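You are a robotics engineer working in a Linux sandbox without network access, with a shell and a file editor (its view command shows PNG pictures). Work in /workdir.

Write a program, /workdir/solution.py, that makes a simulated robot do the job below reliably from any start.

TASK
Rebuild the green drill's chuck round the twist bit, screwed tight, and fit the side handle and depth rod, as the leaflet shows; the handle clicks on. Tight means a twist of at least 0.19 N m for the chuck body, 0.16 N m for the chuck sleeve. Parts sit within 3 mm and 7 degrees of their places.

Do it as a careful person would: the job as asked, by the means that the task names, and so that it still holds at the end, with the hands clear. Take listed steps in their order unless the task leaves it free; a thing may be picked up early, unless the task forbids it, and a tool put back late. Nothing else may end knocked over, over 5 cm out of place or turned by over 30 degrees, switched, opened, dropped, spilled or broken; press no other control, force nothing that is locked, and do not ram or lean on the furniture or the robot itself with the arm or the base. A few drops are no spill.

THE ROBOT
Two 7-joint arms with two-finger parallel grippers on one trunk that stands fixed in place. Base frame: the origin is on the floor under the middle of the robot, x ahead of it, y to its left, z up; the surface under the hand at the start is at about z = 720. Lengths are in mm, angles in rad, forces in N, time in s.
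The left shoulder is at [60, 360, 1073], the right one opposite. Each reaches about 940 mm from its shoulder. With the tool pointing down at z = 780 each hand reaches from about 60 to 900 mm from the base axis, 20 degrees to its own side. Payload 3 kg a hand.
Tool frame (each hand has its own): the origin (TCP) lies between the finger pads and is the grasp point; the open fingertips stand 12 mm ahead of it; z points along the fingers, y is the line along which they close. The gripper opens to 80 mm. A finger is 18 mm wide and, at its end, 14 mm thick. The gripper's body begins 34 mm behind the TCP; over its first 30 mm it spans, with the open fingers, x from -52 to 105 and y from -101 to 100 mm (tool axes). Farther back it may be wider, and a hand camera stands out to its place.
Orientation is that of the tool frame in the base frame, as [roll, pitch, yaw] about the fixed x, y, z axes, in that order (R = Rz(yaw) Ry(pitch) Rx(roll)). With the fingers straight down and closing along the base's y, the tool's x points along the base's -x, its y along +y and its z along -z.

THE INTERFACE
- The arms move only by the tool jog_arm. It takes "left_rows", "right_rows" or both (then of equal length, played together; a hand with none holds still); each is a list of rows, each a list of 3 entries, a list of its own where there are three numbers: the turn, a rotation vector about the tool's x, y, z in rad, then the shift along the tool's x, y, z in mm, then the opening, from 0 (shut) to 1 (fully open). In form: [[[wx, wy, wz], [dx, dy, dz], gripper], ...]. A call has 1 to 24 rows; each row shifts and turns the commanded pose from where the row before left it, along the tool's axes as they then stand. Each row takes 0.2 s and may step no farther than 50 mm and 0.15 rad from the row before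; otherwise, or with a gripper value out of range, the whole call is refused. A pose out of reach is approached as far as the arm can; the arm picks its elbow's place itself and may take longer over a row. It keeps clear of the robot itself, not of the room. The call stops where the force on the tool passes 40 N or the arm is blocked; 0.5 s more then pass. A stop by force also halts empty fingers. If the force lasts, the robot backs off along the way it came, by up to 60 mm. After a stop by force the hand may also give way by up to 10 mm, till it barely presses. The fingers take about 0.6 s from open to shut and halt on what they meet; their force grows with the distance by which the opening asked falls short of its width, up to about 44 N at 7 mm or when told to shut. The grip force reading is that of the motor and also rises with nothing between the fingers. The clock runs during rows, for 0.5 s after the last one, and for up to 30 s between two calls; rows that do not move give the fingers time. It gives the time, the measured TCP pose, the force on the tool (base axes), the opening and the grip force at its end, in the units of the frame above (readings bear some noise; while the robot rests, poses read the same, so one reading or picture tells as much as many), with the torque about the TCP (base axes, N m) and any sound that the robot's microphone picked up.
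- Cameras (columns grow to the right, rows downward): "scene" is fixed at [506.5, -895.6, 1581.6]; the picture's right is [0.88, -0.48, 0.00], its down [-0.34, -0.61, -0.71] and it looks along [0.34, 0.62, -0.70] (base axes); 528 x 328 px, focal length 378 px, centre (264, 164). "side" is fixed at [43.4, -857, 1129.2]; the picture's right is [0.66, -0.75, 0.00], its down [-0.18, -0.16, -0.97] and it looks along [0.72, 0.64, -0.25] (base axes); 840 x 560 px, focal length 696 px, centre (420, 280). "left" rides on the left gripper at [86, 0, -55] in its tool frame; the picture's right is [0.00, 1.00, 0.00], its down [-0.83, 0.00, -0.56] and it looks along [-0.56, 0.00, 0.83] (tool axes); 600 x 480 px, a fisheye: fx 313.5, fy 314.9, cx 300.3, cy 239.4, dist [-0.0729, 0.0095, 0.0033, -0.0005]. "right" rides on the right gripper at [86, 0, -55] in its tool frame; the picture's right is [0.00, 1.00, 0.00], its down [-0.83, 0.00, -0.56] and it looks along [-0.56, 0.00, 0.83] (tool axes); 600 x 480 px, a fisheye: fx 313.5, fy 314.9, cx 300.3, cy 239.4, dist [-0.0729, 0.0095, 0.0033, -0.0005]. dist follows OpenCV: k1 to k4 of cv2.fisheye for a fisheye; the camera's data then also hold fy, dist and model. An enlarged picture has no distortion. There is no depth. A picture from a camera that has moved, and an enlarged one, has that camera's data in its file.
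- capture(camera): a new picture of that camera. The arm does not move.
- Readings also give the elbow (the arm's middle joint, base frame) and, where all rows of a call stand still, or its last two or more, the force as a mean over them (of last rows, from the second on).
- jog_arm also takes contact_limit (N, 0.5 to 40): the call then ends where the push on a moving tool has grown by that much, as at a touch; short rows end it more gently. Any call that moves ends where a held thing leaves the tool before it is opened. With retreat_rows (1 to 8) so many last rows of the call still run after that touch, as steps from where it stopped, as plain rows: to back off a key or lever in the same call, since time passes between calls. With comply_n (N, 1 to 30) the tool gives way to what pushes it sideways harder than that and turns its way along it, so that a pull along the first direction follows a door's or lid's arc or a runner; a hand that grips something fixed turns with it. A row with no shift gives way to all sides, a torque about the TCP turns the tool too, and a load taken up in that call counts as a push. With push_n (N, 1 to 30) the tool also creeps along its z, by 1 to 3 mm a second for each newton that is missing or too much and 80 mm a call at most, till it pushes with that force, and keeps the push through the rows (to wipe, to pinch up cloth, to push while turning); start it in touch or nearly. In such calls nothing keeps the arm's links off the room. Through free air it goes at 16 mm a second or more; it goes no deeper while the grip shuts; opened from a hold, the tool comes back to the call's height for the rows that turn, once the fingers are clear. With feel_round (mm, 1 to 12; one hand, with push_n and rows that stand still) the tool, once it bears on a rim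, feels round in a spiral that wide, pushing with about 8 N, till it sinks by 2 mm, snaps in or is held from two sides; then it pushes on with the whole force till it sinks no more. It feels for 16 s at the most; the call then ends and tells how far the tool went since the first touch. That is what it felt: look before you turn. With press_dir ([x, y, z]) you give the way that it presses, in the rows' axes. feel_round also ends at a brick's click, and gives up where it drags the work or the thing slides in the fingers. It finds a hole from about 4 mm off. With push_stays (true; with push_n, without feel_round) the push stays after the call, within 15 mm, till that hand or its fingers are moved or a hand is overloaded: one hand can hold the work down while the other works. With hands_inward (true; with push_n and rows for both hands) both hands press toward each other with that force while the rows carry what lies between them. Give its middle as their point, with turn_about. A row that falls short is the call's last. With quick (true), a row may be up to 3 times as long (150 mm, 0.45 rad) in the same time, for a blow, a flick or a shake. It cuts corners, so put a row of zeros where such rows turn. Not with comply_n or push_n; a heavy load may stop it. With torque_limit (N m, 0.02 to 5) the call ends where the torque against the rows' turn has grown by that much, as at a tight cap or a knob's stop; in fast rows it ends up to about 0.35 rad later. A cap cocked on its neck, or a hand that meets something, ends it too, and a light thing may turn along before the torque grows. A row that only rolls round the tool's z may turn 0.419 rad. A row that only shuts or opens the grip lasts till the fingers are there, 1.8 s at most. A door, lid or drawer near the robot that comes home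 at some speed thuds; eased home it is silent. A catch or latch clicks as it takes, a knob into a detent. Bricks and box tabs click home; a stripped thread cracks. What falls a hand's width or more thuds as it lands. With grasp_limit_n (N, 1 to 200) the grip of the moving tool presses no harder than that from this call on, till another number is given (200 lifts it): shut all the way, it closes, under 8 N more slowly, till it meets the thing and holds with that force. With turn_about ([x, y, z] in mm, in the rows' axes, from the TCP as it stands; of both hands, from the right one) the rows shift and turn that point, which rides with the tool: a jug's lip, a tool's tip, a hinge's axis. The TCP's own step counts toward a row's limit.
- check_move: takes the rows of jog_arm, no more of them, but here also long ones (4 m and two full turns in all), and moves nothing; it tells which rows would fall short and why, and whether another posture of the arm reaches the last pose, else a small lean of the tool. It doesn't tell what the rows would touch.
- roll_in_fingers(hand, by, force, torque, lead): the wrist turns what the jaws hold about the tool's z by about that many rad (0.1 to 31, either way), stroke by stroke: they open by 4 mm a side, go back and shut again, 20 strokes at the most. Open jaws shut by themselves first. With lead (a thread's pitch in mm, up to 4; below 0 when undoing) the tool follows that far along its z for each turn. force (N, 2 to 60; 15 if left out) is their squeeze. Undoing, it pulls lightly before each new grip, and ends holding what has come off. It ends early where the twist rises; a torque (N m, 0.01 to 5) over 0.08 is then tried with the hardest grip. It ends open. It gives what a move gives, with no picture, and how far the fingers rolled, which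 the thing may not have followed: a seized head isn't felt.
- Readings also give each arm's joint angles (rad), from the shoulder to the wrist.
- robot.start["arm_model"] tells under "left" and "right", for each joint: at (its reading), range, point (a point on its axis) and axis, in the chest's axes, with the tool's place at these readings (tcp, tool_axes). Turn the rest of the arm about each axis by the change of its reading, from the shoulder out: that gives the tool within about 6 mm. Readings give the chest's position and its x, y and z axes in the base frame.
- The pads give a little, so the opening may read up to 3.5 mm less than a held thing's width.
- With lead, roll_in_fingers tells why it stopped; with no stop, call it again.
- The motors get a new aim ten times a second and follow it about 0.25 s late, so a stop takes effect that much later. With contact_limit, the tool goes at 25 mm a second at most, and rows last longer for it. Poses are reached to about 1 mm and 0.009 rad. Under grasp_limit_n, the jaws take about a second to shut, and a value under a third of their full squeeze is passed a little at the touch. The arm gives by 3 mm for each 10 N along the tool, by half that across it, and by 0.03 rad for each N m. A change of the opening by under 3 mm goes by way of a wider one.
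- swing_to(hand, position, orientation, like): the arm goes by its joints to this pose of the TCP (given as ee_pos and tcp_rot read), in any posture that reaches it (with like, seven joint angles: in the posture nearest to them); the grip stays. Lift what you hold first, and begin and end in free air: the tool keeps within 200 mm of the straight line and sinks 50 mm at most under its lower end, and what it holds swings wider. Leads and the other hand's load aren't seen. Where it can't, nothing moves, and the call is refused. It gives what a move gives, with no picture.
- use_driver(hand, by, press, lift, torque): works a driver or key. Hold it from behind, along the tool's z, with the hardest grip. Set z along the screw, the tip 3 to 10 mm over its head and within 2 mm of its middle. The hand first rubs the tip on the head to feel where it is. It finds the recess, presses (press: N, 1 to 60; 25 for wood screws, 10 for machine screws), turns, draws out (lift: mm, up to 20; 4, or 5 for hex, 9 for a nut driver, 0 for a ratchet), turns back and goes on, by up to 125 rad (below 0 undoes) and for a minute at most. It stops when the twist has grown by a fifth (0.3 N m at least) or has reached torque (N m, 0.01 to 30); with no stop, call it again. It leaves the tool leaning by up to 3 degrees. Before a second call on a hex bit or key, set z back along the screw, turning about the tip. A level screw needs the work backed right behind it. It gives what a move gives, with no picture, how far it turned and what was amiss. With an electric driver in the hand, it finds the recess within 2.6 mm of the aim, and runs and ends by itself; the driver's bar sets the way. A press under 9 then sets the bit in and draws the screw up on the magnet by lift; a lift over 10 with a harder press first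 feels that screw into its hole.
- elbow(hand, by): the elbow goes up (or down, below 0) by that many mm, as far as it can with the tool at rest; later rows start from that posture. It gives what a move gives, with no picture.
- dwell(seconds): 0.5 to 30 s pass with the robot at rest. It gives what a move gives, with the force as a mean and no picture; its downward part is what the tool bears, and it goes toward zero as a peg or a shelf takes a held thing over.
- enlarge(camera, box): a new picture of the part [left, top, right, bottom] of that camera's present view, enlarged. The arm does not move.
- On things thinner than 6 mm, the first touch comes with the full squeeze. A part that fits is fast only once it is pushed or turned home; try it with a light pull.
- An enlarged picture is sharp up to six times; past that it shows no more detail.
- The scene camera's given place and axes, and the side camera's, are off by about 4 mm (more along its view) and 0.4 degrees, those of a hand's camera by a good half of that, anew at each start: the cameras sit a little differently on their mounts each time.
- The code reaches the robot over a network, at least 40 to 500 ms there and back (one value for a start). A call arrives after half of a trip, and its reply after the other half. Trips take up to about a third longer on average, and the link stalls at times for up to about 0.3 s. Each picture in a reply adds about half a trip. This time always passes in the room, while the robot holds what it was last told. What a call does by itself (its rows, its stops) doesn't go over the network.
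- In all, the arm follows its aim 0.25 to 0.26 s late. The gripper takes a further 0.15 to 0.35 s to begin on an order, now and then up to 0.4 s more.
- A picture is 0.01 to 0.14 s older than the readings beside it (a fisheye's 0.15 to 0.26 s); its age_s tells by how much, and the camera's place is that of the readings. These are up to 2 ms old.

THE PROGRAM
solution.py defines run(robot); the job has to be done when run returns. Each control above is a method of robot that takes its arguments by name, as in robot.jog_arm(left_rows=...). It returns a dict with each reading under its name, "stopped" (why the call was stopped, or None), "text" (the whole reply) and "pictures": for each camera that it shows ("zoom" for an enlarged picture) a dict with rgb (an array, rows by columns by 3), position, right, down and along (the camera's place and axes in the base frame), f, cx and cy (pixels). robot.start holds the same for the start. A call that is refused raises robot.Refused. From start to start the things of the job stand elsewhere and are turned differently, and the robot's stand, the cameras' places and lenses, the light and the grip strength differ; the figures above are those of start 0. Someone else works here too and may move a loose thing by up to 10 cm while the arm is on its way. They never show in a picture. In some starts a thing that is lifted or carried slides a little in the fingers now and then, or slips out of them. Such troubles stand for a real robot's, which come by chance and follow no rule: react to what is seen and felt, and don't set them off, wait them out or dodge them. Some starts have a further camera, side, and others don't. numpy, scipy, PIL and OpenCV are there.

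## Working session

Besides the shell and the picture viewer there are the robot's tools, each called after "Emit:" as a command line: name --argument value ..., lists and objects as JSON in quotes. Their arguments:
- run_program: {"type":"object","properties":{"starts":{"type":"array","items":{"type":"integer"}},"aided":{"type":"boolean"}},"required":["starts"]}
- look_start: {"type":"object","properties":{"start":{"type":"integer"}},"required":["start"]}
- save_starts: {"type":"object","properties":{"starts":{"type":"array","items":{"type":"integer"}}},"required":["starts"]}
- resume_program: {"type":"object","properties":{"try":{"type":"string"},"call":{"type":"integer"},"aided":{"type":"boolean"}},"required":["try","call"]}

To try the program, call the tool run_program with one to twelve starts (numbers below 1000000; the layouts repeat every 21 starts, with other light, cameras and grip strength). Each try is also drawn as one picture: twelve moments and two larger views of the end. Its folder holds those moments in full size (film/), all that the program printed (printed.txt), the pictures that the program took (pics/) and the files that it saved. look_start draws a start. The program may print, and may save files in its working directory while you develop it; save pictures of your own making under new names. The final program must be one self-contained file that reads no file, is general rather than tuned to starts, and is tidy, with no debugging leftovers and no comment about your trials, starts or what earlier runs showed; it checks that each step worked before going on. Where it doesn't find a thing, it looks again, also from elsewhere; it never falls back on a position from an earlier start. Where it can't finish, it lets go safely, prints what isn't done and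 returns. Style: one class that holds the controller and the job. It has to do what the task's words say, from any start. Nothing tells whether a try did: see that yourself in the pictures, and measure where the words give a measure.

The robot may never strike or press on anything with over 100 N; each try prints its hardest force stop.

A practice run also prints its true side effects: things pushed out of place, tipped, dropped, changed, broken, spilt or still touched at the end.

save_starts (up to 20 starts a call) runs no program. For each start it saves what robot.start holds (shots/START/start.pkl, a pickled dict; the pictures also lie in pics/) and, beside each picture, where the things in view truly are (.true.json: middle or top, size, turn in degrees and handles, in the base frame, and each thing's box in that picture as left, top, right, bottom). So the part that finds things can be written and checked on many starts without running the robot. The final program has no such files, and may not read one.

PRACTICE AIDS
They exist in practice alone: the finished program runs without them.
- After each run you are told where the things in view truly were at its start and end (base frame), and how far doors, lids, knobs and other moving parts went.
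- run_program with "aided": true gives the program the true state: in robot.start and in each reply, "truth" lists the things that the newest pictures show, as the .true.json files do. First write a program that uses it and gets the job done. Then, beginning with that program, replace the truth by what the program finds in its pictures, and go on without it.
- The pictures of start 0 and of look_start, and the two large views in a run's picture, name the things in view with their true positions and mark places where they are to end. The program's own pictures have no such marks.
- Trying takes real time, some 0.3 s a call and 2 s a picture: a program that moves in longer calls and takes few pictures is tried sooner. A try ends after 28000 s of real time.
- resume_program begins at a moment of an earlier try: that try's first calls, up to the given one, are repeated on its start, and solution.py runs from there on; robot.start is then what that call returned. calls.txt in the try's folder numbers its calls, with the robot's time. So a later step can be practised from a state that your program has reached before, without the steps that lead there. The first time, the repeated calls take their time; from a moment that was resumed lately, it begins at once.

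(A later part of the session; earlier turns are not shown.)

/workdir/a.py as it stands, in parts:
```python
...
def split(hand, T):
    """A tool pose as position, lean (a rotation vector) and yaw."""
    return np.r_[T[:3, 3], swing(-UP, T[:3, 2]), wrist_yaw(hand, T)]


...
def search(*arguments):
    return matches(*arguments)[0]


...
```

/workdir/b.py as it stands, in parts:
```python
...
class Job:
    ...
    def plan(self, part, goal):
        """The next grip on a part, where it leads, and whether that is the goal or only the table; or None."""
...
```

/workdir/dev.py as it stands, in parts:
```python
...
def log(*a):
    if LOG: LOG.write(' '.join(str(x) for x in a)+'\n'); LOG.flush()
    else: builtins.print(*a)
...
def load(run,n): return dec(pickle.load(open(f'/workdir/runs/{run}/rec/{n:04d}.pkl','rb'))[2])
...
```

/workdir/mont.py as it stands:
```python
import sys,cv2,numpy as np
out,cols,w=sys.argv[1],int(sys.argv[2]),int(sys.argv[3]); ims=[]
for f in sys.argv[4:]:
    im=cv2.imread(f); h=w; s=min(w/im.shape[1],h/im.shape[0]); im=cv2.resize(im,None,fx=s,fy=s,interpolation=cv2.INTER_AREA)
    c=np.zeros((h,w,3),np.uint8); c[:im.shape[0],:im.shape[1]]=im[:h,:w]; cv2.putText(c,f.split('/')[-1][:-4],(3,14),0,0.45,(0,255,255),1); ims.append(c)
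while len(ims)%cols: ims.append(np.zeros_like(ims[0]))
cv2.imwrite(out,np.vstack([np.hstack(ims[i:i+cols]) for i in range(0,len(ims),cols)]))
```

Emit:
run_program --starts '[200,201,202,203,204,205,206,207,208,209,210,211]'

```text
start 200: the program ran to its end; ended at 786 s after 413 calls; force stops 0; side effects: none; picture: runs/045_start200/film.png
truly, at the start (base frame, mm): chuck jaw middle [775.0, 181.0, 761.0], turned -90.0 degrees; chuck jaw middle [775.0, 131.0, 761.0], turned -90.0 degrees; chuck jaw middle [775.0, 81.0, 761.0], turned -90.0 degrees; lacing twist bit middle [825.0, 130.0, 772.0], turned -90.0 degrees; depth rod middle [825.0, 70.0, 787.0], turned -90.0 degrees; side handle middle [686.0, 201.0, 735.0], turned 80.0 degrees; chuck body middle [625.0, -143.0, 736.0], turned 52.0 degrees; chuck sleeve middle [701.0, -424.0, 738.0], turned -42.0 degrees
truly, at the end (base frame, mm): chuck jaw middle [785.0, -123.0, 978.0], turned 53.0 degrees; chuck jaw middle [772.0, -129.0, 978.0], turned 172.0 degrees; chuck jaw middle [783.0, -138.0, 978.0], turned -68.0 degrees; lacing twist bit middle [780.0, -130.0, 1009.0], turned -48.0 degrees; depth rod middle [779.0, -170.0, 969.0], turned -31.0 degrees; side handle middle [781.0, -85.0, 933.0], turned -91.0 degrees; chuck body middle [780.0, -130.0, 961.0], turned 52.0 degrees; chuck sleeve middle [780.0, -130.0, 973.0], turned 140.0 degrees
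The chuck is rebuilt and tight; the side handle and the depth rod are on.

start 201: the program ran to its end; ended at 865 s after 385 calls; force stops 0; side effects: none; picture: runs/045_start201/film.png
truly, at the start (base frame, mm): chuck jaw middle [775.0, 181.0, 761.0], turned -90.0 degrees; chuck jaw middle [775.0, 131.0, 761.0], turned -90.0 degrees; chuck jaw middle [775.0, 81.0, 761.0], turned -90.0 degrees; lacing twist bit middle [825.0, 130.0, 772.0], turned -90.0 degrees; depth rod middle [825.0, 70.0, 787.0], turned -90.0 degrees; side handle middle [636.0, -136.0, 735.0], turned 127.0 degrees; chuck body middle [753.0, -532.0, 736.0], turned 97.0 degrees; chuck sleeve middle [594.0, -376.0, 738.0], turned -44.0 degrees; spare burr middle [825.0, 190.0, 756.0], turned -90.0 degrees
truly, at the end (base frame, mm): chuck jaw middle [779.0, -121.0, 978.0], turned 97.0 degrees; chuck jaw middle [774.0, -135.0, 978.0], turned -142.0 degrees; chuck jaw middle [788.0, -133.0, 978.0], turned -22.0 degrees; lacing twist bit middle [780.0, -130.0, 1009.0], turned -52.0 degrees; depth rod middle [780.0, -169.0, 969.0], turned -30.0 degrees; side handle middle [780.0, -85.0, 933.0], turned -89.0 degrees; chuck body middle [780.0, -130.0, 961.0], turned 98.0 degrees; chuck sleeve middle [780.0, -130.0, 973.0], turned -126.0 degrees
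The chuck is rebuilt and tight; the side handle and the depth rod are on.

start 202: the program ran to its end; ended at 895 s after 426 calls; force stops 0; side effects: none; picture: runs/045_start202/film.png
truly, at the start (base frame, mm): chuck jaw middle [775.0, 231.0, 761.0], turned -90.0 degrees; chuck jaw middle [775.0, 181.0, 761.0], turned -90.0 degrees; chuck jaw middle [775.0, 131.0, 761.0], turned -90.0 degrees; lacing twist bit middle [825.0, 180.0, 772.0], turned -90.0 degrees; depth rod middle [825.0, 120.0, 787.0], turned -90.0 degrees; side handle middle [660.0, 17.0, 735.0], turned 107.0 degrees; chuck body middle [631.0, -243.0, 736.0], turned -27.0 degrees; chuck sleeve middle [757.0, -411.0, 738.0], turned -129.0 degrees; spare burr middle [825.0, 240.0, 756.0], turned -90.0 degrees
truly, at the end (base frame, mm): chuck jaw middle [779.0, -72.0, 978.0], turned 101.0 degrees; chuck jaw middle [774.0, -86.0, 978.0], turned -138.0 degrees; chuck jaw middle [788.0, -83.0, 978.0], turned -18.0 degrees; lacing twist bit middle [780.0, -80.0, 1009.0], turned -38.0 degrees; depth rod middle [780.0, -120.0, 969.0], turned -20.0 degrees; side handle middle [780.0, -35.0, 933.0], turned -90.0 degrees; chuck body middle [780.0, -80.0, 961.0], turned -18.0 degrees; chuck sleeve middle [780.0, -80.0, 974.0], turned 165.0 degrees
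Trouble: the chuck jaw slipped out of the fingers.
Trouble: the chuck sleeve slipped out of the fingers.
The chuck is rebuilt and tight; the side handle and the depth rod are on.

start 203: the program ran to its end; ended at 923 s after 412 calls; force stops 0; side effects: none; picture: runs/045_start203/film.png
truly, at the start (base frame, mm): chuck jaw middle [775.0, 181.0, 761.0], turned -90.0 degrees; chuck jaw middle [775.0, 131.0, 761.0], turned -90.0 degrees; chuck jaw middle [775.0, 81.0, 761.0], turned -90.0 degrees; lacing twist bit middle [825.0, 130.0, 772.0], turned -90.0 degrees; depth rod middle [825.0, 70.0, 787.0], turned -90.0 degrees; side handle middle [689.0, 27.0, 735.0], turned 86.0 degrees; chuck body middle [740.0, -367.0, 736.0], turned 119.0 degrees; chuck sleeve middle [596.0, -234.0, 738.0], turned -113.0 degrees
truly, at the end (base frame, mm): chuck jaw middle [780.0, -122.0, 978.0], turned 89.0 degrees; chuck jaw middle [773.0, -134.0, 978.0], turned -151.0 degrees; chuck jaw middle [787.0, -134.0, 978.0], turned -31.0 degrees; lacing twist bit middle [780.0, -130.0, 1009.0], turned -61.0 degrees; depth rod middle [779.0, -170.0, 969.0], turned -30.0 degrees; side handle middle [781.0, -85.0, 933.0], turned -91.0 degrees; chuck body middle [780.0, -130.0, 961.0], turned 89.0 degrees; chuck sleeve middle [780.0, -130.0, 973.0], turned -164.0 degrees
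The chuck is rebuilt and tight; the side handle and the depth rod are on.

start 204: the program ran to its end; ended at 1812 s after 846 calls; force stops 0; side effects: dr bit on the floor; picture: runs/045_start204/film.png
truly, at the start (base frame, mm): chuck jaw middle [775.0, 281.0, 761.0], turned -90.0 degrees; chuck jaw middle [775.0, 231.0, 761.0], turned -90.0 degrees; chuck jaw middle [775.0, 181.0, 761.0], turned -90.0 degrees; lacing twist bit middle [825.0, 230.0, 772.0], turned -90.0 degrees; depth rod middle [825.0, 170.0, 787.0], turned -90.0 degrees; side handle middle [665.0, 262.0, 735.0], turned 130.0 degrees; chuck body middle [701.0, -249.0, 736.0], turned 173.0 degrees; chuck sleeve middle [637.0, -325.0, 738.0], turned 10.0 degrees
truly, at the end (base frame, mm): chuck jaw middle [785.0, -23.0, 978.0], turned 60.0 degrees; chuck jaw middle [771.0, -30.0, 978.0], turned 178.0 degrees; chuck jaw middle [784.0, -37.0, 978.0], turned -61.0 degrees; lacing twist bit middle [-136.0, -325.0, 3.0], turned -55.0 degrees; depth rod middle [825.0, 170.0, 787.0], turned -90.0 degrees; side handle middle [780.0, 15.0, 933.0], turned -90.0 degrees; chuck body middle [780.0, -30.0, 961.0], turned 179.0 degrees; chuck sleeve middle [637.0, -325.0, 738.0], turned 10.0 degrees
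Trouble: the twist bit slipped out of the fingers.
Trouble: the twist bit is nowhere to be seen.
Trouble: the twist bit is nowhere to be seen.
Trouble: the twist bit is nowhere to be seen.
Trouble: the twist bit is nowhere to be seen.
Trouble: the twist bit is nowhere to be seen.
Not fitted: twist bit, chuck sleeve, depth rod; the twist bit is nowhere to be seen.

start 205: the program ran to its end; ended at 1098 s after 516 calls; force stops 0; side effects: none; picture: runs/045_start205/film.png
truly, at the start (base frame, mm): chuck jaw middle [775.0, 181.0, 761.0], turned -90.0 degrees; chuck jaw middle [775.0, 131.0, 761.0], turned -90.0 degrees; chuck jaw middle [775.0, 81.0, 761.0], turned -90.0 degrees; lacing twist bit middle [825.0, 130.0, 772.0], turned -90.0 degrees; depth rod middle [825.0, 70.0, 787.0], turned -90.0 degrees; side handle middle [671.0, 128.0, 735.0], turned 105.0 degrees; chuck body middle [631.0, -190.0, 736.0], turned -43.0 degrees; chuck sleeve middle [766.0, -365.0, 738.0], turned -19.0 degrees
truly, at the end (base frame, mm): chuck jaw middle [782.0, -122.0, 978.0], turned 77.0 degrees; chuck jaw middle [772.0, -132.0, 978.0], turned -163.0 degrees; chuck jaw middle [786.0, -135.0, 978.0], turned -43.0 degrees; lacing twist bit middle [780.0, -130.0, 1009.0], turned -63.0 degrees; depth rod middle [780.0, -170.0, 969.0], turned -30.0 degrees; side handle middle [780.0, -85.0, 933.0], turned -90.0 degrees; chuck body middle [780.0, -130.0, 961.0], turned -43.0 degrees; chuck sleeve middle [780.0, -130.0, 973.0], turned 7.0 degrees
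Trouble: the side handle slipped out of the fingers.
Trouble: the chuck jaw slipped out of the fingers.
Trouble: the depth rod does not go in.
The chuck is rebuilt and tight; the side handle and the depth rod are on.

start 206: the program ran to its end; ended at 884 s after 409 calls; force stops 0; side effects: none; picture: runs/045_start206/film.png
truly, at the start (base frame, mm): chuck jaw middle [775.0, 281.0, 761.0], turned -90.0 degrees; chuck jaw middle [775.0, 231.0, 761.0], turned -90.0 degrees; chuck jaw middle [775.0, 181.0, 761.0], turned -90.0 degrees; lacing twist bit middle [825.0, 230.0, 772.0], turned -90.0 degrees; depth rod middle [825.0, 170.0, 787.0], turned -90.0 degrees; side handle middle [654.0, 251.0, 735.0], turned 164.0 degrees; chuck body middle [639.0, -261.0, 736.0], turned 17.0 degrees; chuck sleeve middle [789.0, -289.0, 738.0], turned -114.0 degrees
truly, at the end (base frame, mm): chuck jaw middle [788.0, -27.0, 978.0], turned 15.0 degrees; chuck jaw middle [774.0, -24.0, 978.0], turned 137.0 degrees; chuck jaw middle [778.0, -38.0, 978.0], turned -103.0 degrees; lacing twist bit middle [780.0, -29.0, 1009.0], turned -34.0 degrees; depth rod middle [779.0, -70.0, 969.0], turned -11.0 degrees; side handle middle [781.0, 15.0, 933.0], turned -91.0 degrees; chuck body middle [780.0, -30.0, 961.0], turned 17.0 degrees; chuck sleeve middle [780.0, -30.0, 973.0], turned -98.0 degrees
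The chuck is rebuilt and tight; the side handle and the depth rod are on.

start 207: the program ran to its end; ended at 779 s after 400 calls; force stops 0; side effects: none; picture: runs/045_start207/film.png
truly, at the start (base frame, mm): chuck jaw middle [775.0, 181.0, 761.0], turned -90.0 degrees; chuck jaw middle [775.0, 131.0, 761.0], turned -90.0 degrees; chuck jaw middle [775.0, 81.0, 761.0], turned -90.0 degrees; lacing twist bit middle [825.0, 130.0, 772.0], turned -90.0 degrees; depth rod middle [825.0, 70.0, 787.0], turned -90.0 degrees; side handle middle [688.0, 287.0, 735.0], turned 92.0 degrees; chuck body middle [614.0, -33.0, 736.0], turned 1.0 degrees; chuck sleeve middle [674.0, -277.0, 738.0], turned 107.0 degrees; spare burr middle [825.0, 190.0, 756.0], turned -90.0 degrees
truly, at the end (base frame, mm): chuck jaw middle [782.0, -121.0, 978.0], turned 82.0 degrees; chuck jaw middle [772.0, -133.0, 978.0], turned -159.0 degrees; chuck jaw middle [787.0, -135.0, 978.0], turned -39.0 degrees; lacing twist bit middle [780.0, -130.0, 1009.0], turned -60.0 degrees; depth rod middle [779.0, -170.0, 969.0], turned -31.0 degrees; side handle middle [780.0, -85.0, 933.0], turned -91.0 degrees; chuck body middle [780.0, -130.0, 961.0], turned -39.0 degrees; chuck sleeve middle [780.0, -130.0, 973.0], turned -112.0 degrees
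The chuck is rebuilt and tight; the side handle and the depth rod are on.

start 208: the program ran to its end; ended at 948 s after 472 calls; force stops 0; side effects: none; picture: runs/045_start208/film.png
truly, at the start (base frame, mm): chuck jaw middle [775.0, 231.0, 761.0], turned -90.0 degrees; chuck jaw middle [775.0, 181.0, 761.0], turned -90.0 degrees; chuck jaw middle [775.0, 131.0, 761.0], turned -90.0 degrees; lacing twist bit middle [825.0, 180.0, 772.0], turned -90.0 degrees; depth rod middle [825.0, 120.0, 787.0], turned -90.0 degrees; side handle middle [630.0, -24.0, 735.0], turned 120.0 degrees; chuck body middle [584.0, -280.0, 736.0], turned -53.0 degrees; chuck sleeve middle [779.0, -388.0, 738.0], turned 49.0 degrees
truly, at the end (base frame, mm): chuck jaw middle [788.0, -78.0, 978.0], turned 18.0 degrees; chuck jaw middle [774.0, -75.0, 978.0], turned 138.0 degrees; chuck jaw middle [778.0, -88.0, 978.0], turned -102.0 degrees; lacing twist bit middle [780.0, -80.0, 1009.0], turned -32.0 degrees; depth rod middle [781.0, -120.0, 969.0], turned -18.0 degrees; side handle middle [779.0, -35.0, 933.0], turned -89.0 degrees; chuck body middle [780.0, -80.0, 961.0], turned 19.0 degrees; chuck sleeve middle [780.0, -80.0, 974.0], turned -116.0 degrees
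Trouble: the side handle slipped out of the fingers.
Trouble: the chuck body slipped out of the fingers.
Trouble: the chuck body slipped out of the fingers.
Trouble: the chuck sleeve slipped out of the fingers.
The chuck is rebuilt and tight; the side handle and the depth rod are on.

start 209: the program ran to its end; ended at 1185 s after 613 calls; force stops 0; side effects: none; picture: runs/045_start209/film.png
truly, at the start (base frame, mm): chuck jaw middle [775.0, 281.0, 761.0], turned -90.0 degrees; chuck jaw middle [775.0, 231.0, 761.0], turned -90.0 degrees; chuck jaw middle [775.0, 181.0, 761.0], turned -90.0 degrees; lacing twist bit middle [825.0, 230.0, 772.0], turned -90.0 degrees; depth rod middle [825.0, 170.0, 787.0], turned -90.0 degrees; side handle middle [822.0, 76.0, 735.0], turned 13.0 degrees; chuck body middle [700.0, -173.0, 736.0], turned -74.0 degrees; chuck sleeve middle [591.0, -185.0, 738.0], turned -120.0 degrees; spare burr middle [825.0, 290.0, 756.0], turned -90.0 degrees
truly, at the end (base frame, mm): chuck jaw middle [785.0, -23.0, 978.0], turned 52.0 degrees; chuck jaw middle [772.0, -29.0, 978.0], turned 172.0 degrees; chuck jaw middle [783.0, -38.0, 978.0], turned -68.0 degrees; lacing twist bit middle [780.0, -30.0, 1009.0], turned 4.0 degrees; depth rod middle [781.0, -70.0, 969.0], turned -9.0 degrees; side handle middle [779.0, 15.0, 933.0], turned -89.0 degrees; chuck body middle [780.0, -30.0, 961.0], turned -68.0 degrees; chuck sleeve middle [780.0, -30.0, 974.0], turned -177.0 degrees
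Trouble: the side handle had to be drawn into the open.
Trouble: the chuck jaw is not where it was.
Trouble: the twist bit slipped out of the fingers.
Trouble: the twist bit slipped out of the fingers.
Trouble: the twist bit slipped out of the fingers.
Trouble: the twist bit slipped out of the fingers.
Trouble: the twist bit slipped out of the fingers.
The chuck is rebuilt and tight; the side handle and the depth rod are on.

start 210: the program ran to its end; ended at 739 s after 402 calls; force stops 0; side effects: none; picture: runs/045_start210/film.png
truly, at the start (base frame, mm): chuck jaw middle [775.0, 181.0, 761.0], turned -90.0 degrees; chuck jaw middle [775.0, 131.0, 761.0], turned -90.0 degrees; chuck jaw middle [775.0, 81.0, 761.0], turned -90.0 degrees; lacing twist bit middle [825.0, 130.0, 772.0], turned -90.0 degrees; depth rod middle [825.0, 70.0, 787.0], turned -90.0 degrees; side handle middle [673.0, -37.0, 735.0], turned -134.0 degrees; chuck body middle [820.0, -442.0, 736.0], turned 166.0 degrees; chuck sleeve middle [703.0, -511.0, 738.0], turned -21.0 degrees
truly, at the end (base frame, mm): chuck jaw middle [786.0, -124.0, 978.0], turned 47.0 degrees; chuck jaw middle [772.0, -128.0, 978.0], turned 166.0 degrees; chuck jaw middle [783.0, -138.0, 978.0], turned -74.0 degrees; lacing twist bit middle [780.0, -130.0, 1009.0], turned -64.0 degrees; depth rod middle [780.0, -170.0, 969.0], turned -30.0 degrees; side handle middle [780.0, -85.0, 933.0], turned -90.0 degrees; chuck body middle [780.0, -130.0, 961.0], turned 167.0 degrees; chuck sleeve middle [780.0, -130.0, 973.0], turned -175.0 degrees
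The chuck is rebuilt and tight; the side handle and the depth rod are on.

start 211: the program ran to its end; ended at 900 s after 456 calls; force stops 0; side effects: none; picture: runs/045_start211/film.png
truly, at the start (base frame, mm): chuck jaw middle [775.0, 281.0, 761.0], turned -90.0 degrees; chuck jaw middle [775.0, 231.0, 761.0], turned -90.0 degrees; chuck jaw middle [775.0, 181.0, 761.0], turned -90.0 degrees; lacing twist bit middle [825.0, 230.0, 772.0], turned -90.0 degrees; depth rod middle [825.0, 170.0, 787.0], turned -90.0 degrees; side handle middle [691.0, 372.0, 735.0], turned 16.0 degrees; chuck body middle [726.0, -301.0, 736.0], turned 74.0 degrees; chuck sleeve middle [637.0, -168.0, 738.0], turned -172.0 degrees
truly, at the end (base frame, mm): chuck jaw middle [781.0, -22.0, 978.0], turned 84.0 degrees; chuck jaw middle [773.0, -33.0, 978.0], turned -156.0 degrees; chuck jaw middle [787.0, -35.0, 978.0], turned -36.0 degrees; lacing twist bit middle [780.0, -30.0, 1009.0], turned -21.0 degrees; depth rod middle [780.0, -70.0, 969.0], turned -9.0 degrees; side handle middle [780.0, 15.0, 933.0], turned -90.0 degrees; chuck body middle [780.0, -30.0, 961.0], turned 84.0 degrees; chuck sleeve middle [780.0, -30.0, 973.0], turned -178.0 degrees
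Trouble: the chuck jaw slipped out of the fingers.
Trouble: the chuck jaw slipped out of the fingers.
The chuck is rebuilt and tight; the side handle and the depth rod are on.
```

View /workdir/runs/045_start211/film.png

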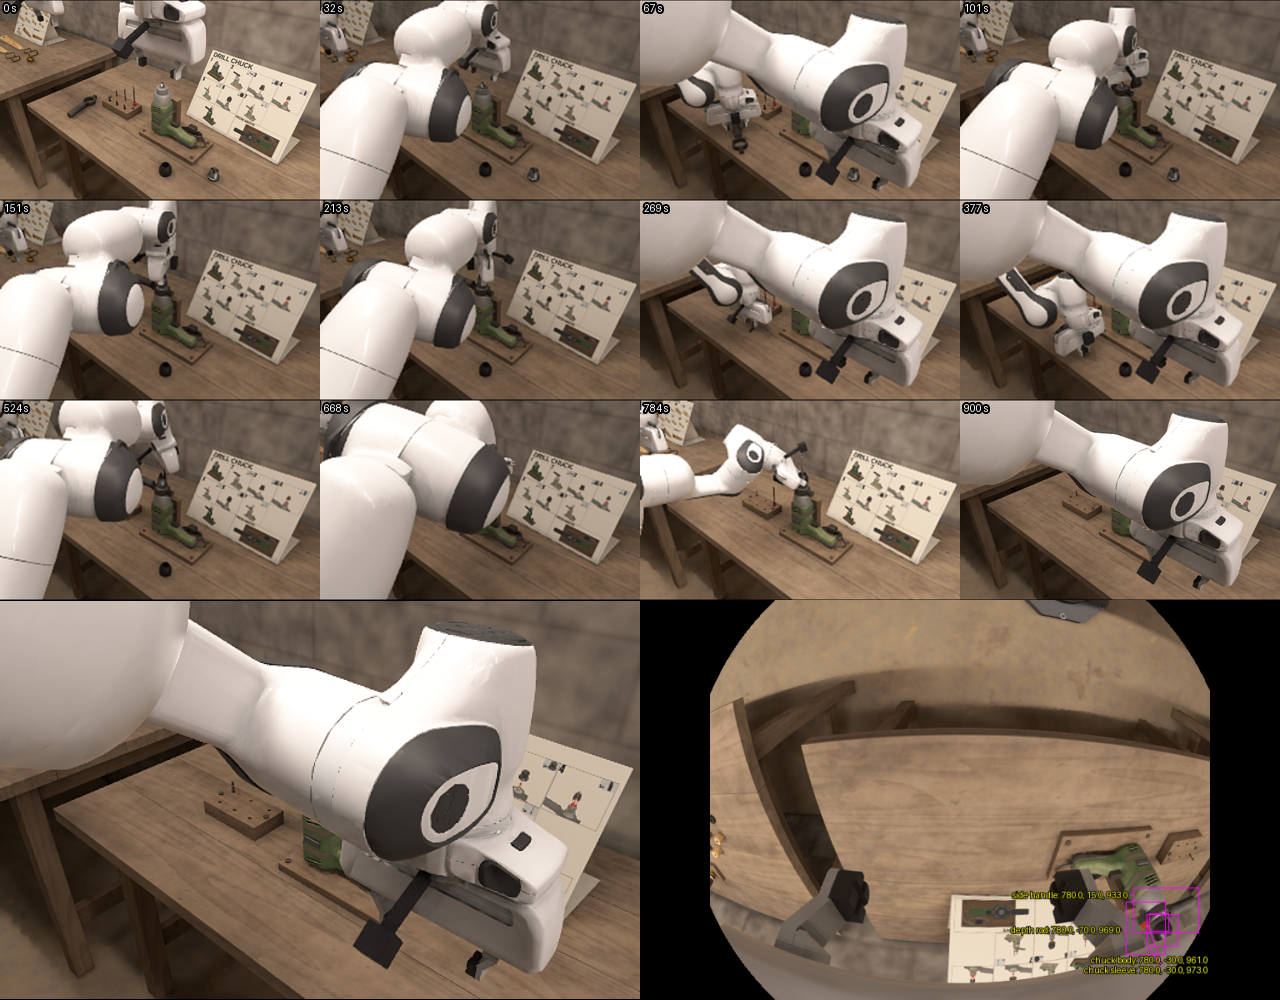

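```bash
cd /workdir
ls runs/045_start204 ; ls runs/045_start204/pics | wc -l; ls runs/045_start204/pics | sed -n 100,110p
```

```text
calls.txt
film
film.png
pics
printed.txt
solution.py
428
324_zoom.png
330_left.json
330_left.png
334_zoom.json
334_zoom.png
338_zoom.json
338_zoom.png
341_right.json
341_right.png
344_right.json
344_right.png
```

```bash
cd /workdir; cat > sl3.py <<'E'
# real slip-outs of thin parts: where, and where the part ended
from dev import *
import re
lifts={}
for r in sorted(glob.glob('runs/02[2-9]*')+glob.glob('runs/0[3-9]*')):
    try: L=open(r+'/log.txt').read().split('\n')
    except Exception: continue
    for i,l in enumerate(L):
        if l.startswith('  plan'): plan=l.split()
        if 'grip<take' in l: t0=float(re.search(r't=(\S+)',l)[1]); w=re.search(r' w=(\S+)',l)[1]; lifts[plan[2]]=lifts.get(plan[2],0)+1
        if l.startswith('#'): last=l
        if l.startswith('>>>') and 'slipped' in l and plan[2] in sys.argv[1]:
            n=int(l.split()[1]); p=re.search(r'p=\[([^\]]*)',last)[1]; t=float(re.search(r't=(\S+)',last)[1]); c=None
            for k in range(n+25,n,-1):
                try: d=pickle.load(open(f'{r}/rec/{k:04d}.pkl','rb'))[2]
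                except Exception: continue
                if k<n+9:
                    x=[x for x in d.get('truth',[]) if plan[2] in x['name']]
                    if x: c=x[0]['centre']; break
            print(r[5:],plan[2],'ind' if 'induced' in l else 'REAL','g'+plan[5],'w'+w,last.split()[2][:18],'dt%.0f'%(t-t0),np.round(np.array(p.split(),float)).astype(int),'->',c and [int(v) for v in c])
print(lifts)
E
python sl3.py bit,rod | grep -v " ind " | cut -c1-140; python sl3.py bit,rod | grep -c " ind "
```

```text
022_start25 rod REAL g0 w5.3 travel<hover dt107 [ 652  -91 1175] -> [370, -122, 6]
023_start1 bit REAL g0 w5.3 travel<hover dt7 [651 158 943] -> [667, 166, 723]
023_start20 bit REAL g0 w5.5 travel<hover dt9 [ 655    9 1053] -> [689, 15, 723]
023_start4 bit REAL g0 w5.3 travel<hover dt7 [649 121 930] -> [593, 155, 723]
023_start4 rod REAL g3 w5.5 travel<hover dt9 [ 654  -55 1023] -> [653, -67, 726]
026_start47 bit REAL g3 w4.5 travel<hover dt8 [ 638 -122 1031] -> [409, -333, 3]
026_start54 bit REAL g11 w18.1 fetch<fit_bit dt2 [ 683 -166  771] -> [657, -200, 723]
028_start74 rod REAL g3 w5.0 travel<carry dt9 [649 -57 998] -> [683, -55, 726]
028_start74 rod REAL g4 w4.6 travel<carry dt9 [ 618 -103  852] -> [636, -32, 726]
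033_start64 rod REAL g0 w29.1 grip dt12 [594 161 826] -> [825, 170, 787]
033_start68 rod REAL g0 w29.1 grip dt12 [547  -4 826] -> [825, 70, 787]
034_start68 bit REAL g4 w4.4 travel<carry dt38 [ 645 -123  920] -> [615, -101, 723]
034_start69 bit REAL g11 w22.0 fetch<fit_bit dt2 [ 671 -162  770] -> [699, -78, 723]
035_start78 rod REAL g3 w5.3 travel<carry dt15 [642 -78 860] -> [634, -82, 783]
037_start103 rod REAL g0 w5.1 travel<carry dt11 [ 654 -121 1069] -> [690, -187, 726]
037_start96 rod REAL g3 w5.1 travel<side_views dt23 [ 622 -329 1085] -> [672, -190, 733]
037_start96 rod REAL g9 w4.6 travel<carry dt6 [606  34 778] -> [615, -52, 726]
037_start96 rod REAL g3 w5.0 travel<carry dt7 [ 638 -104  860] -> [643, -90, 726]
037_start97 rod REAL g0 w5.2 travel<carry dt8 [655  -5 999] -> [682, -3, 726]
037_start97 rod REAL g9 w4.5 travel<carry dt5 [600  92 782] -> [610, 55, 726]
037_start97 rod REAL g3 w5.1 travel<carry dt12 [ 644 -125 1061] -> [654, -124, 783]
037_start98 bit REAL g0 w5.1 travel<carry dt8 [ 653 -129 1084] -> [642, -155, 723]
038_start105 bit REAL g3 w4.5 travel<carry dt12 [ 650 -114 1071] -> [665, -178, 723]
038_start108 bit REAL g3 w4.9 travel<carry dt17 [ 574 -126  886] -> [584, -102, 723]
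038_start108 bit REAL g3 w4.4 fetch<fit_bit dt2 [578 -77 779] -> [585, -100, 723]
038_start110 rod REAL g3 w5.3 travel<carry dt8 [ 627 -118  895] -> [607, 25, 726]
038_start111 bit REAL g11 w26.5 fetch<fit_bit dt2 [ 676 -183  777] -> [693, -131, 723]
038_start111 bit REAL g11 w20.4 fetch<fit_bit dt1 [ 685 -156  752] -> [716, -94, 723]
038_start111 bit REAL g11 w11.9 fetch<fit_bit dt2 [714 -63 776] -> [713, -84, 723]
038_start111 bit REAL g11 w7.8 fetch<fit_bit dt2 [712 -59 764] -> [712, -80, 723]
038_start111 bit REAL g11 w5.9 fetch<fit_bit dt1 [711 -50 747] -> [716, -75, 723]
038_start111 bit REAL g11 w5.8 fetch<fit_bit dt1 [714 -47 745] -> [708, -73, 723]
038_start113 rod REAL g3 w5.1 travel<carry dt28 [ 780  -80 1063] -> [440, 64, 6]
{'rod': 122, 'sleeve': 75, 'handle': 126, 'body': 88, 'jaw': 491, 'bit': 117, 'chuck': 1}
30
```

```bash
cd /workdir; ls runs/045_start204/pics | grep png | tr '\n' ' ' | cut -c1-900; echo; sed -n 215,262p runs/045_start204/calls.txt | awk '{printf "%s:%s:%s ", $1,$2,substr($4,1,3)}'; echo; ls runs/045_start209/pics | grep png | tr '\n' ' ' | sed 's/.png//g; s/_zoom/z/g'| cut -c1-1200
```

```text
000_left.png 000_right.png 000_scene.png 000_side.png 004_zoom.png 005_zoom.png 010_zoom.png 011_zoom.png 015_right.png 018_left.png 020_zoom.png 021_zoom.png 022_zoom.png 023_zoom.png 024_zoom.png 025_zoom.png 026_zoom.png 032_zoom.png 033_zoom.png 039_zoom.png 044_zoom.png 046_zoom.png 056_zoom.png 057_zoom.png 069_zoom.png 070_zoom.png 077_zoom.png 078_zoom.png 092_zoom.png 093_zoom.png 097_zoom.png 103_zoom.png 116_zoom.png 165_zoom.png 186_zoom.png 194_zoom.png 207_zoom.png 225_zoom.png 233_zoom.png 247_zoom.png 265_zoom.png 273_zoom.png 287_zoom.png 305_right.png 306_zoom.png 310_zoom.png 313_zoom.png 316_right.png 319_zoom.png 324_zoom.png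 330_left.png 334_zoom.png 338_zoom.png 341_right.png 344_right.png 347_zoom.png 352_zoom.png 356_zoom.png 359_zoom.png 363_left.png 366_zoom.png 370_zoom.png 373_zoom.png 376_zoom.png 380_right.png 383_zoom.png 387_zoom.png 392_left.png 396_zoom

215:420.1:jog 216:421.7:jog 217:424.2:jog 218:427.1:jog 219:428.4:jog 220:430.0:jog 221:435.7:jog 222:440.0:jog 223:441.3:dwe 224:441.5:enl 225:442.7:jog 226:444.9:jog 227:446.4:jog 228:448.2:jog 229:449.7:jog 230:451.1:dwe 231:451.4:enl 232:457.6:jog 233:460.6:jog 234:462.6:jog 235:463.5:jog 236:464.5:jog 237:465.5:jog 238:466.4:jog 239:467.9:jog 240:469.4:jog 241:471.0:jog 242:472.6:jog 243:473.8:dwe 244:474.1:enl 245:481.3:jog 246:482.3:jog 247:484.2:swi 248:489.6:jog 249:490.5:jog 250:491.5:jog 251:492.5:jog 252:493.9:jog 253:495.2:jog 254:498.2:jog 255:504.1:jog 256:505.4:jog 257:509.7:jog 258:511.7:swi 259:515.6:jog 260:516.8:dwe 261:517.1:cap 262:517.5:enl 
000_left 000_right 000_scene 000_side 004z 005z 010z 011z 015_right 018_left 019z 021z 022z 023z 024z 025z 026z 031z 032z 038z 058_left 062z 063z 067z 068z 075z 076z 084z 085z 098z 099z 106z 107z 111z 119z 133z 187z 206z 213z 225z 242z 248z 262z 280z 284_right 287z 290z 297z 318z 328z 340z 354_left 355z 359z 362z 365z 377_left 378z 381z 384z 387z 397z 398z 410z 426_right 427z 430z 433z 438z 451_right 452z 455z 458z 462z 472_right 473z 476z 479z 482z 494z 495z 496z 497z 511z 514z 522z 534z 636z 652z 653z 654z 655z 669z 670z 
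```

```bash
cd /workdir; python sl3.py sleeve,body,handle,jaw > tmp/sl3.txt; grep -v " ind " tmp/sl3.txt | awk '{print $2}' | sort | uniq -c; grep -E "sleeve|body" tmp/sl3.txt | cut -c5-130 | grep -v " ind "; echo; python - <<'E'
import re
for l in open('/workdir/tmp/sl3.txt'):
    m=re.search(r'-> \[(.*)\]',l)
    c=m and eval('['+m[1]+']')
    if not c or c[2]<700 or c[0]>715 or c[0]<560: print(l.strip())
E
```

```text
      1 122,
     13 body
      5 handle
     31 jaw
      8 sleeve
start10 body REAL g0 w30.5 travel<hover dt10 [ 653 -142 1035] -> [658, -231, 736]
start44 body REAL g0 w30.3 fetch<set_body dt3 [ 663 -268  792] -> [666, -280, 736]
start60 body REAL g0 w30.6 fetch<set_body dt2 [614 -33 792] -> [613, -33, 736]
start63 body REAL g0 w30.7 travel<carry dt14 [ 718 -129 1020] -> [655, -131, 736]
start63 body REAL g0 w30.9 travel<carry dt8 [ 653 -132 1024] -> [655, -130, 736]
start71 sleeve REAL g0 w42.3 travel<carry dt12 [649  20 818] -> [660, 36, 738]
start74 sleeve REAL g0 w42.2 travel<carry dt14 [ 667 -191 1058] -> [600, -88, 741]
start69 body REAL g0 w30.5 grip<set_body dt17 [ 779 -125  992] -> [780, -130, 966]
start77 body REAL g0 w30.7 grip<set_body dt13 [ 783 -129  987] -> [1065, 59, 738]
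start68 sleeve REAL g0 w42.2 travel<carry dt101 [ 651 -131 1130] -> [-1359, -3778, 21]
start78 body REAL g0 w30.4 travel<carry dt6 [664 -80 988] -> [690, -187, 736]
start78 sleeve REAL g0 w42.6 fetch<set_sleeve dt2 [ 639 -329  784] -> [637, -326, 738]
start79 body REAL g0 w30.7 travel<carry dt7 [ 658 -150 1012] -> [657, -275, 738]
start79 body REAL g1 w30.0 travel<carry dt10 [ 645 -113 1010] -> [170, -105, 64]
start87 body REAL g0 w30.6 fetch<set_body dt2 [ 616 -121  791] -> [614, -121, 736]
start101 sleeve REAL g0 w42.2 travel<carry dt11 [ 724  -37 1103] -> [653, -26, 738]
start102 sleeve REAL g0 w42.1 travel<carry dt8 [ 670 -252  841] -> [694, -210, 738]
start98 body REAL g0 w30.6 fetch<set_body dt2 [ 740 -367  791] -> [741, -367, 736]
start105 sleeve REAL g0 w42.3 travel<carry dt8 [ 648 -436  848] -> [714, -447, 738]
start105 sleeve REAL g0 w42.3 travel<carry dt7 [ 647 -414  812] -> [668, -420, 738]
start113 body REAL g0 w30.7 travel<carry dt10 [ 656  -34 1042] -> [652, -107, 736]
d': 122, 'sleeve': 75, 'handle': 126, 'body': 88, 'jaw': 491, 'bit': 117, 'chuck': 1}

023_start1 jaw REAL g8 w5.5 fetch<fit_jaw dt2 [599   0 791] -> [783, -22, 978]
023_start20 jaw REAL g14 w9.0 set_down<fetch dt17 [600  -3 753] -> [785, -23, 978]
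025_start44 body ind g0 w30.4 settle<insert dt12 [ 780 -129  989] -> [780, -130, 966]
025_start50 body ind g0 w30.5 travel<hover dt4 [ 718 -382  792] -> [817, -382, 736]
025_start50 jaw ind g8 w5.5 picture<zoom dt9 [ 773  -18 1029] -> [788, -29, 978]
025_start51 jaw REAL g8 w5.1 travel<hover dt6 [654  -1 921] -> [788, -27, 978]
025_start57 handle ind g1 w57.4 travel<hover dt9 [779 -32 987] -> [550, 243, 735]
025_start57 body ind g0 w30.2 settle<insert dt10 [780 -31 994] -> [785, -34, 968]
025_start59 handle ind g1 w57.4 travel<hover dt10 [780 -30 986] -> [491, -50, 15]
026_start45 jaw ind g8 w5.5 travel<hover dt8 [ 769 -137 1030] -> [779, -122, 978]
026_start45 jaw ind g7 w5.4 travel<hover dt11 [ 644 -107 1093] -> [779, -122, 978]
026_start47 jaw ind g4 w5.7 settle<insert dt10 [ 792 -126 1010] -> [788, -127, 978]
026_start47 jaw REAL g14 w8.9 travel<hover dt12 [652  48 804] -> [788, -127, 978]
026_start47 jaw ind g8 w5.4 travel<hover dt10 [ 778 -144 1030] -> [788, -127, 978]
026_start48 jaw ind g4 w5.0 travel<hover dt9 [ 787 -118 1032] -> [786, -127, 989]
028_start60 jaw REAL g12 w9.1 travel<carry dt5 [653  21 790] -> [783, -123, 978]
028_start60 jaw REAL g7 w5.6 travel<carry dt8 [649 -51 937] -> [783, -123, 978]
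028_start71 jaw REAL g12 w9.1 travel<carry dt7 [628  75 792] -> [778, -22, 978]
033_start69 body REAL g0 w30.5 grip<set_body dt17 [ 779 -125  992] -> [780, -130, 966]
033_start69 jaw REAL g3 w5.4 grip<fit_jaw dt14 [ 775 -122 1008] -> [1077, -332, 726]
033_start77 body REAL g0 w30.7 grip<set_body dt13 [ 783 -129  987] -> [1065, 59, 738]
034_start64 jaw ind g2 w5.6 travel<carry dt8 [640  12 871] -> [785, -23, 978]
034_start68 jaw ind g4 w5.5 settle<insert dt10 [ 794 -128 1015] -> [788, -128, 978]
034_start68 jaw ind g1 w5.5 travel<carry dt8 [650 -54 914] -> [788, -128, 978]
034_start68 jaw REAL g40 w5.4 travel<carry dt7 [646  20 814] -> [788, -128, 978]
034_start68 sleeve REAL g0 w42.2 travel<carry dt101 [ 651 -131 1130] -> [-1359, -3778, 21]
034_start69 jaw ind g8 w5.1 travel<carry dt7 [ 650 -142 1032] -> [777, -122, 978]
035_start79 body REAL g1 w30.0 travel<carry dt10 [ 645 -113 1010] -> [170, -105, 64]
035_start80 jaw REAL g40 w5.6 travel<carry dt5 [614   7 793] -> [787, -26, 978]
035_start80 jaw REAL g8 w5.5 travel<carry dt9 [653 -26 993] -> [787, -26, 978]
037_start102 jaw REAL g8 w5.6 travel<carry dt8 [ 667 -119 1030] -> [788, -129, 978]
037_start102 jaw REAL g8 w5.5 travel<carry dt7 [650 -91 953] -> [788, -129, 978]
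037_start98 body REAL g0 w30.6 fetch<set_body dt2 [ 740 -367  791] -> [741, -367, 736]
037_start99 jaw REAL g12 w9.2 travel<carry dt7 [611  25 792] -> [787, -25, 978]
038_start105 jaw ind g12 w9.3 travel<carry dt4 [675 134 834] -> [785, -124, 978]
038_start105 jaw REAL g11 w9.2 travel<carry dt5 [664  42 796] -> [785, -124, 978]
038_start107 jaw ind g12 w8.8 travel<carry dt9 [648  18 790] -> [782, -122, 978]
038_start107 jaw ind g12 w8.9 set_down<fetch dt7 [645  17 754] -> [782, -122, 978]
038_start108 jaw REAL g8 w5.7 travel<carry dt8 [ 766 -140 1030] -> [780, -122, 978]
038_start108 jaw ind g7 w5.4 travel<carry dt7 [ 650 -112  986] -> [780, -122, 978]
038_start110 jaw ind g8 w5.8 picture<zoom dt5 [643  21 792] -> [788, -128, 978]
038_start111 jaw ind g4 w5.7 settle<insert dt10 [ 794 -129 1006] -> [788, -130, 978]
038_start112 jaw ind g8 w5.4 picture<zoom dt4 [601   3 791] -> [788, -27, 978]
038_start113 jaw ind g12 w8.9 set_down<fetch dt10 [601 -51 773] -> [779, -22, 978]
038_start113 jaw ind g12 w8.7 travel<carry dt8 [604 -39 790] -> [779, -22, 978]
038_start113 jaw REAL g4 w5.9 travel<carry dt9 [624 -29 927] -> [779, -22, 978]
{'rod': 122, 'sleeve': 75, 'handle': 126, 'body': 88, 'jaw': 491, 'bit': 117, 'chuck': 1}
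```

```bash
cd /workdir; P=runs/045_start209/pics; python mont.py tmp/m.png 5 260 $P/{354_left,359_zoom,365_zoom,381_zoom,387_zoom,397_zoom,410_zoom,426_right,430_zoom,438_zoom,455_zoom,462_zoom,476_zoom,482_zoom,495_zoom}.png; ls runs/045_start205/pics | grep png | tail -22 | tr '\n' ' '
```

```text
320_zoom.png 327_zoom.png 342_zoom.png 355_zoom.png 356_zoom.png 357_zoom.png 358_zoom.png 368_zoom.png 374_zoom.png 386_zoom.png 398_zoom.png 489_zoom.png 504_zoom.png 505_zoom.png 506_zoom.png 507_zoom.png 546_zoom.png 547_zoom.png 548_zoom.png 549_zoom.png 569_zoom.png 571_zoom.png 
```

View /workdir/tmp/m.png

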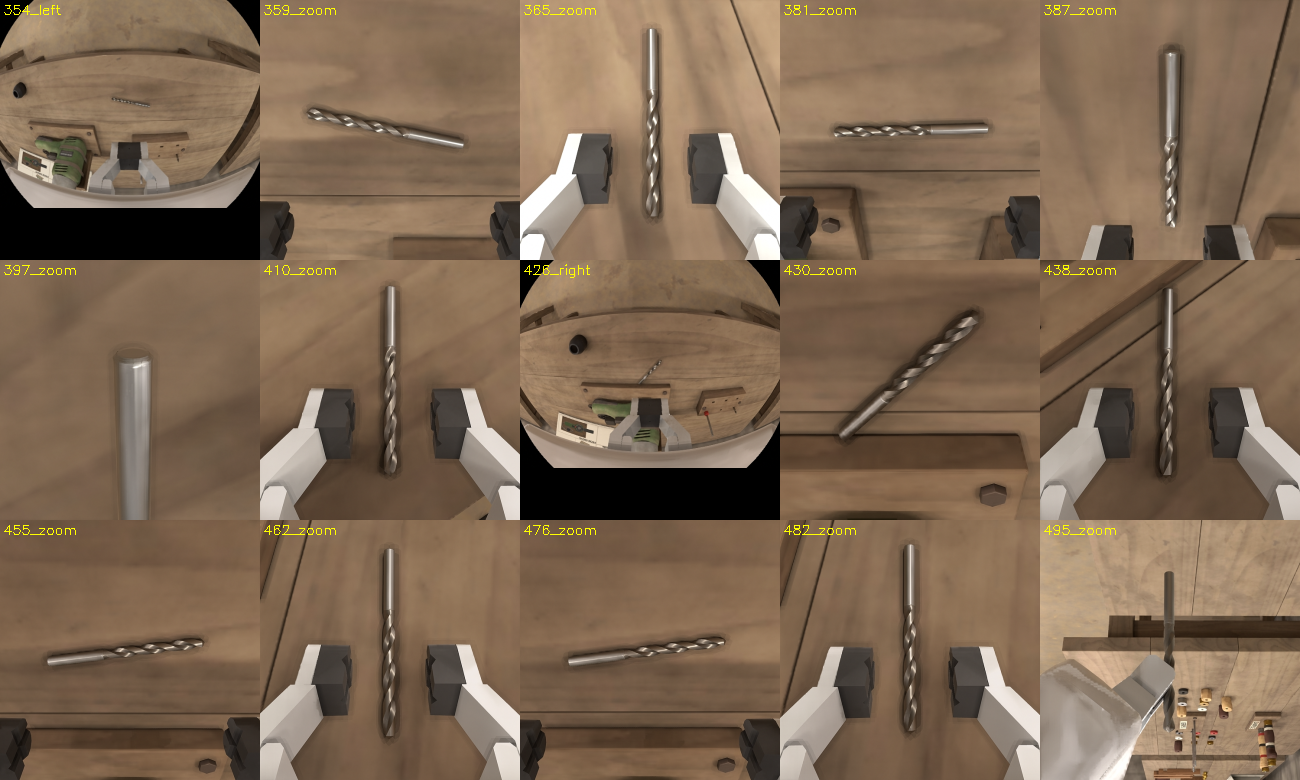

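```bash
cd /workdir; P=runs/045_start205/pics; python mont.py tmp/m.png 4 320 $P/{504,505,506,507,546,547,548,549}_zoom.png; tail -75 runs/045_start205/calls.txt | awk '{printf "%s:%s:%s ", $1,$2,substr($4,1,3)}'
```

```text
442:967.6:jog 443:970.6:jog 444:976.6:jog 445:978.3:jog 446:983.9:jog 447:985.3:dwe 448:985.7:enl 449:986.4:enl 450:987.0:enl 451:987.5:enl 452:994.1:jog 453:996.1:jog 454:997.6:jog 455:999.4:jog 456:1000.5:jog 457:1001.6:jog 458:1002.7:jog 459:1003.8:jog 460:1004.9:jog 461:1006.0:jog 462:1007.7:jog 463:1008.8:jog 464:1010.0:jog 465:1011.9:jog 466:1013.0:jog 467:1014.1:jog 468:1015.2:jog 469:1016.3:jog 470:1018.3:jog 471:1019.4:jog 472:1020.5:jog 473:1021.5:jog 474:1022.7:jog 475:1024.7:jog 476:1025.8:jog 477:1026.9:jog 478:1028.0:jog 479:1030.0:jog 480:1031.1:jog 481:1032.4:jog 482:1033.4:jog 483:1035.5:jog 484:1036.5:jog 485:1038.0:jog 486:1040.2:jog 487:1045.9:jog 488:1047.2:dwe 489:1047.7:enl 490:1048.2:enl 491:1048.8:enl 492:1049.4:enl 493:1056.1:jog 494:1058.1:jog 495:1059.6:jog 496:1060.7:jog 497:1061.8:jog 498:1062.9:jog 499:1064.1:jog 500:1065.8:jog 501:1066.9:jog 502:1068.0:jog 503:1069.1:jog 504:1070.2:jog 505:1071.3:jog 506:1072.4:jog 507:1077.4:jog 508:1079.1:jog 509:1081.0:jog 510:1082.5:jog 511:1083.9:dwe 512:1084.3:enl 513:1084.9:enl 514:1091.2:jog 515:1092.3:jog 516:1097.6:swi 
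```

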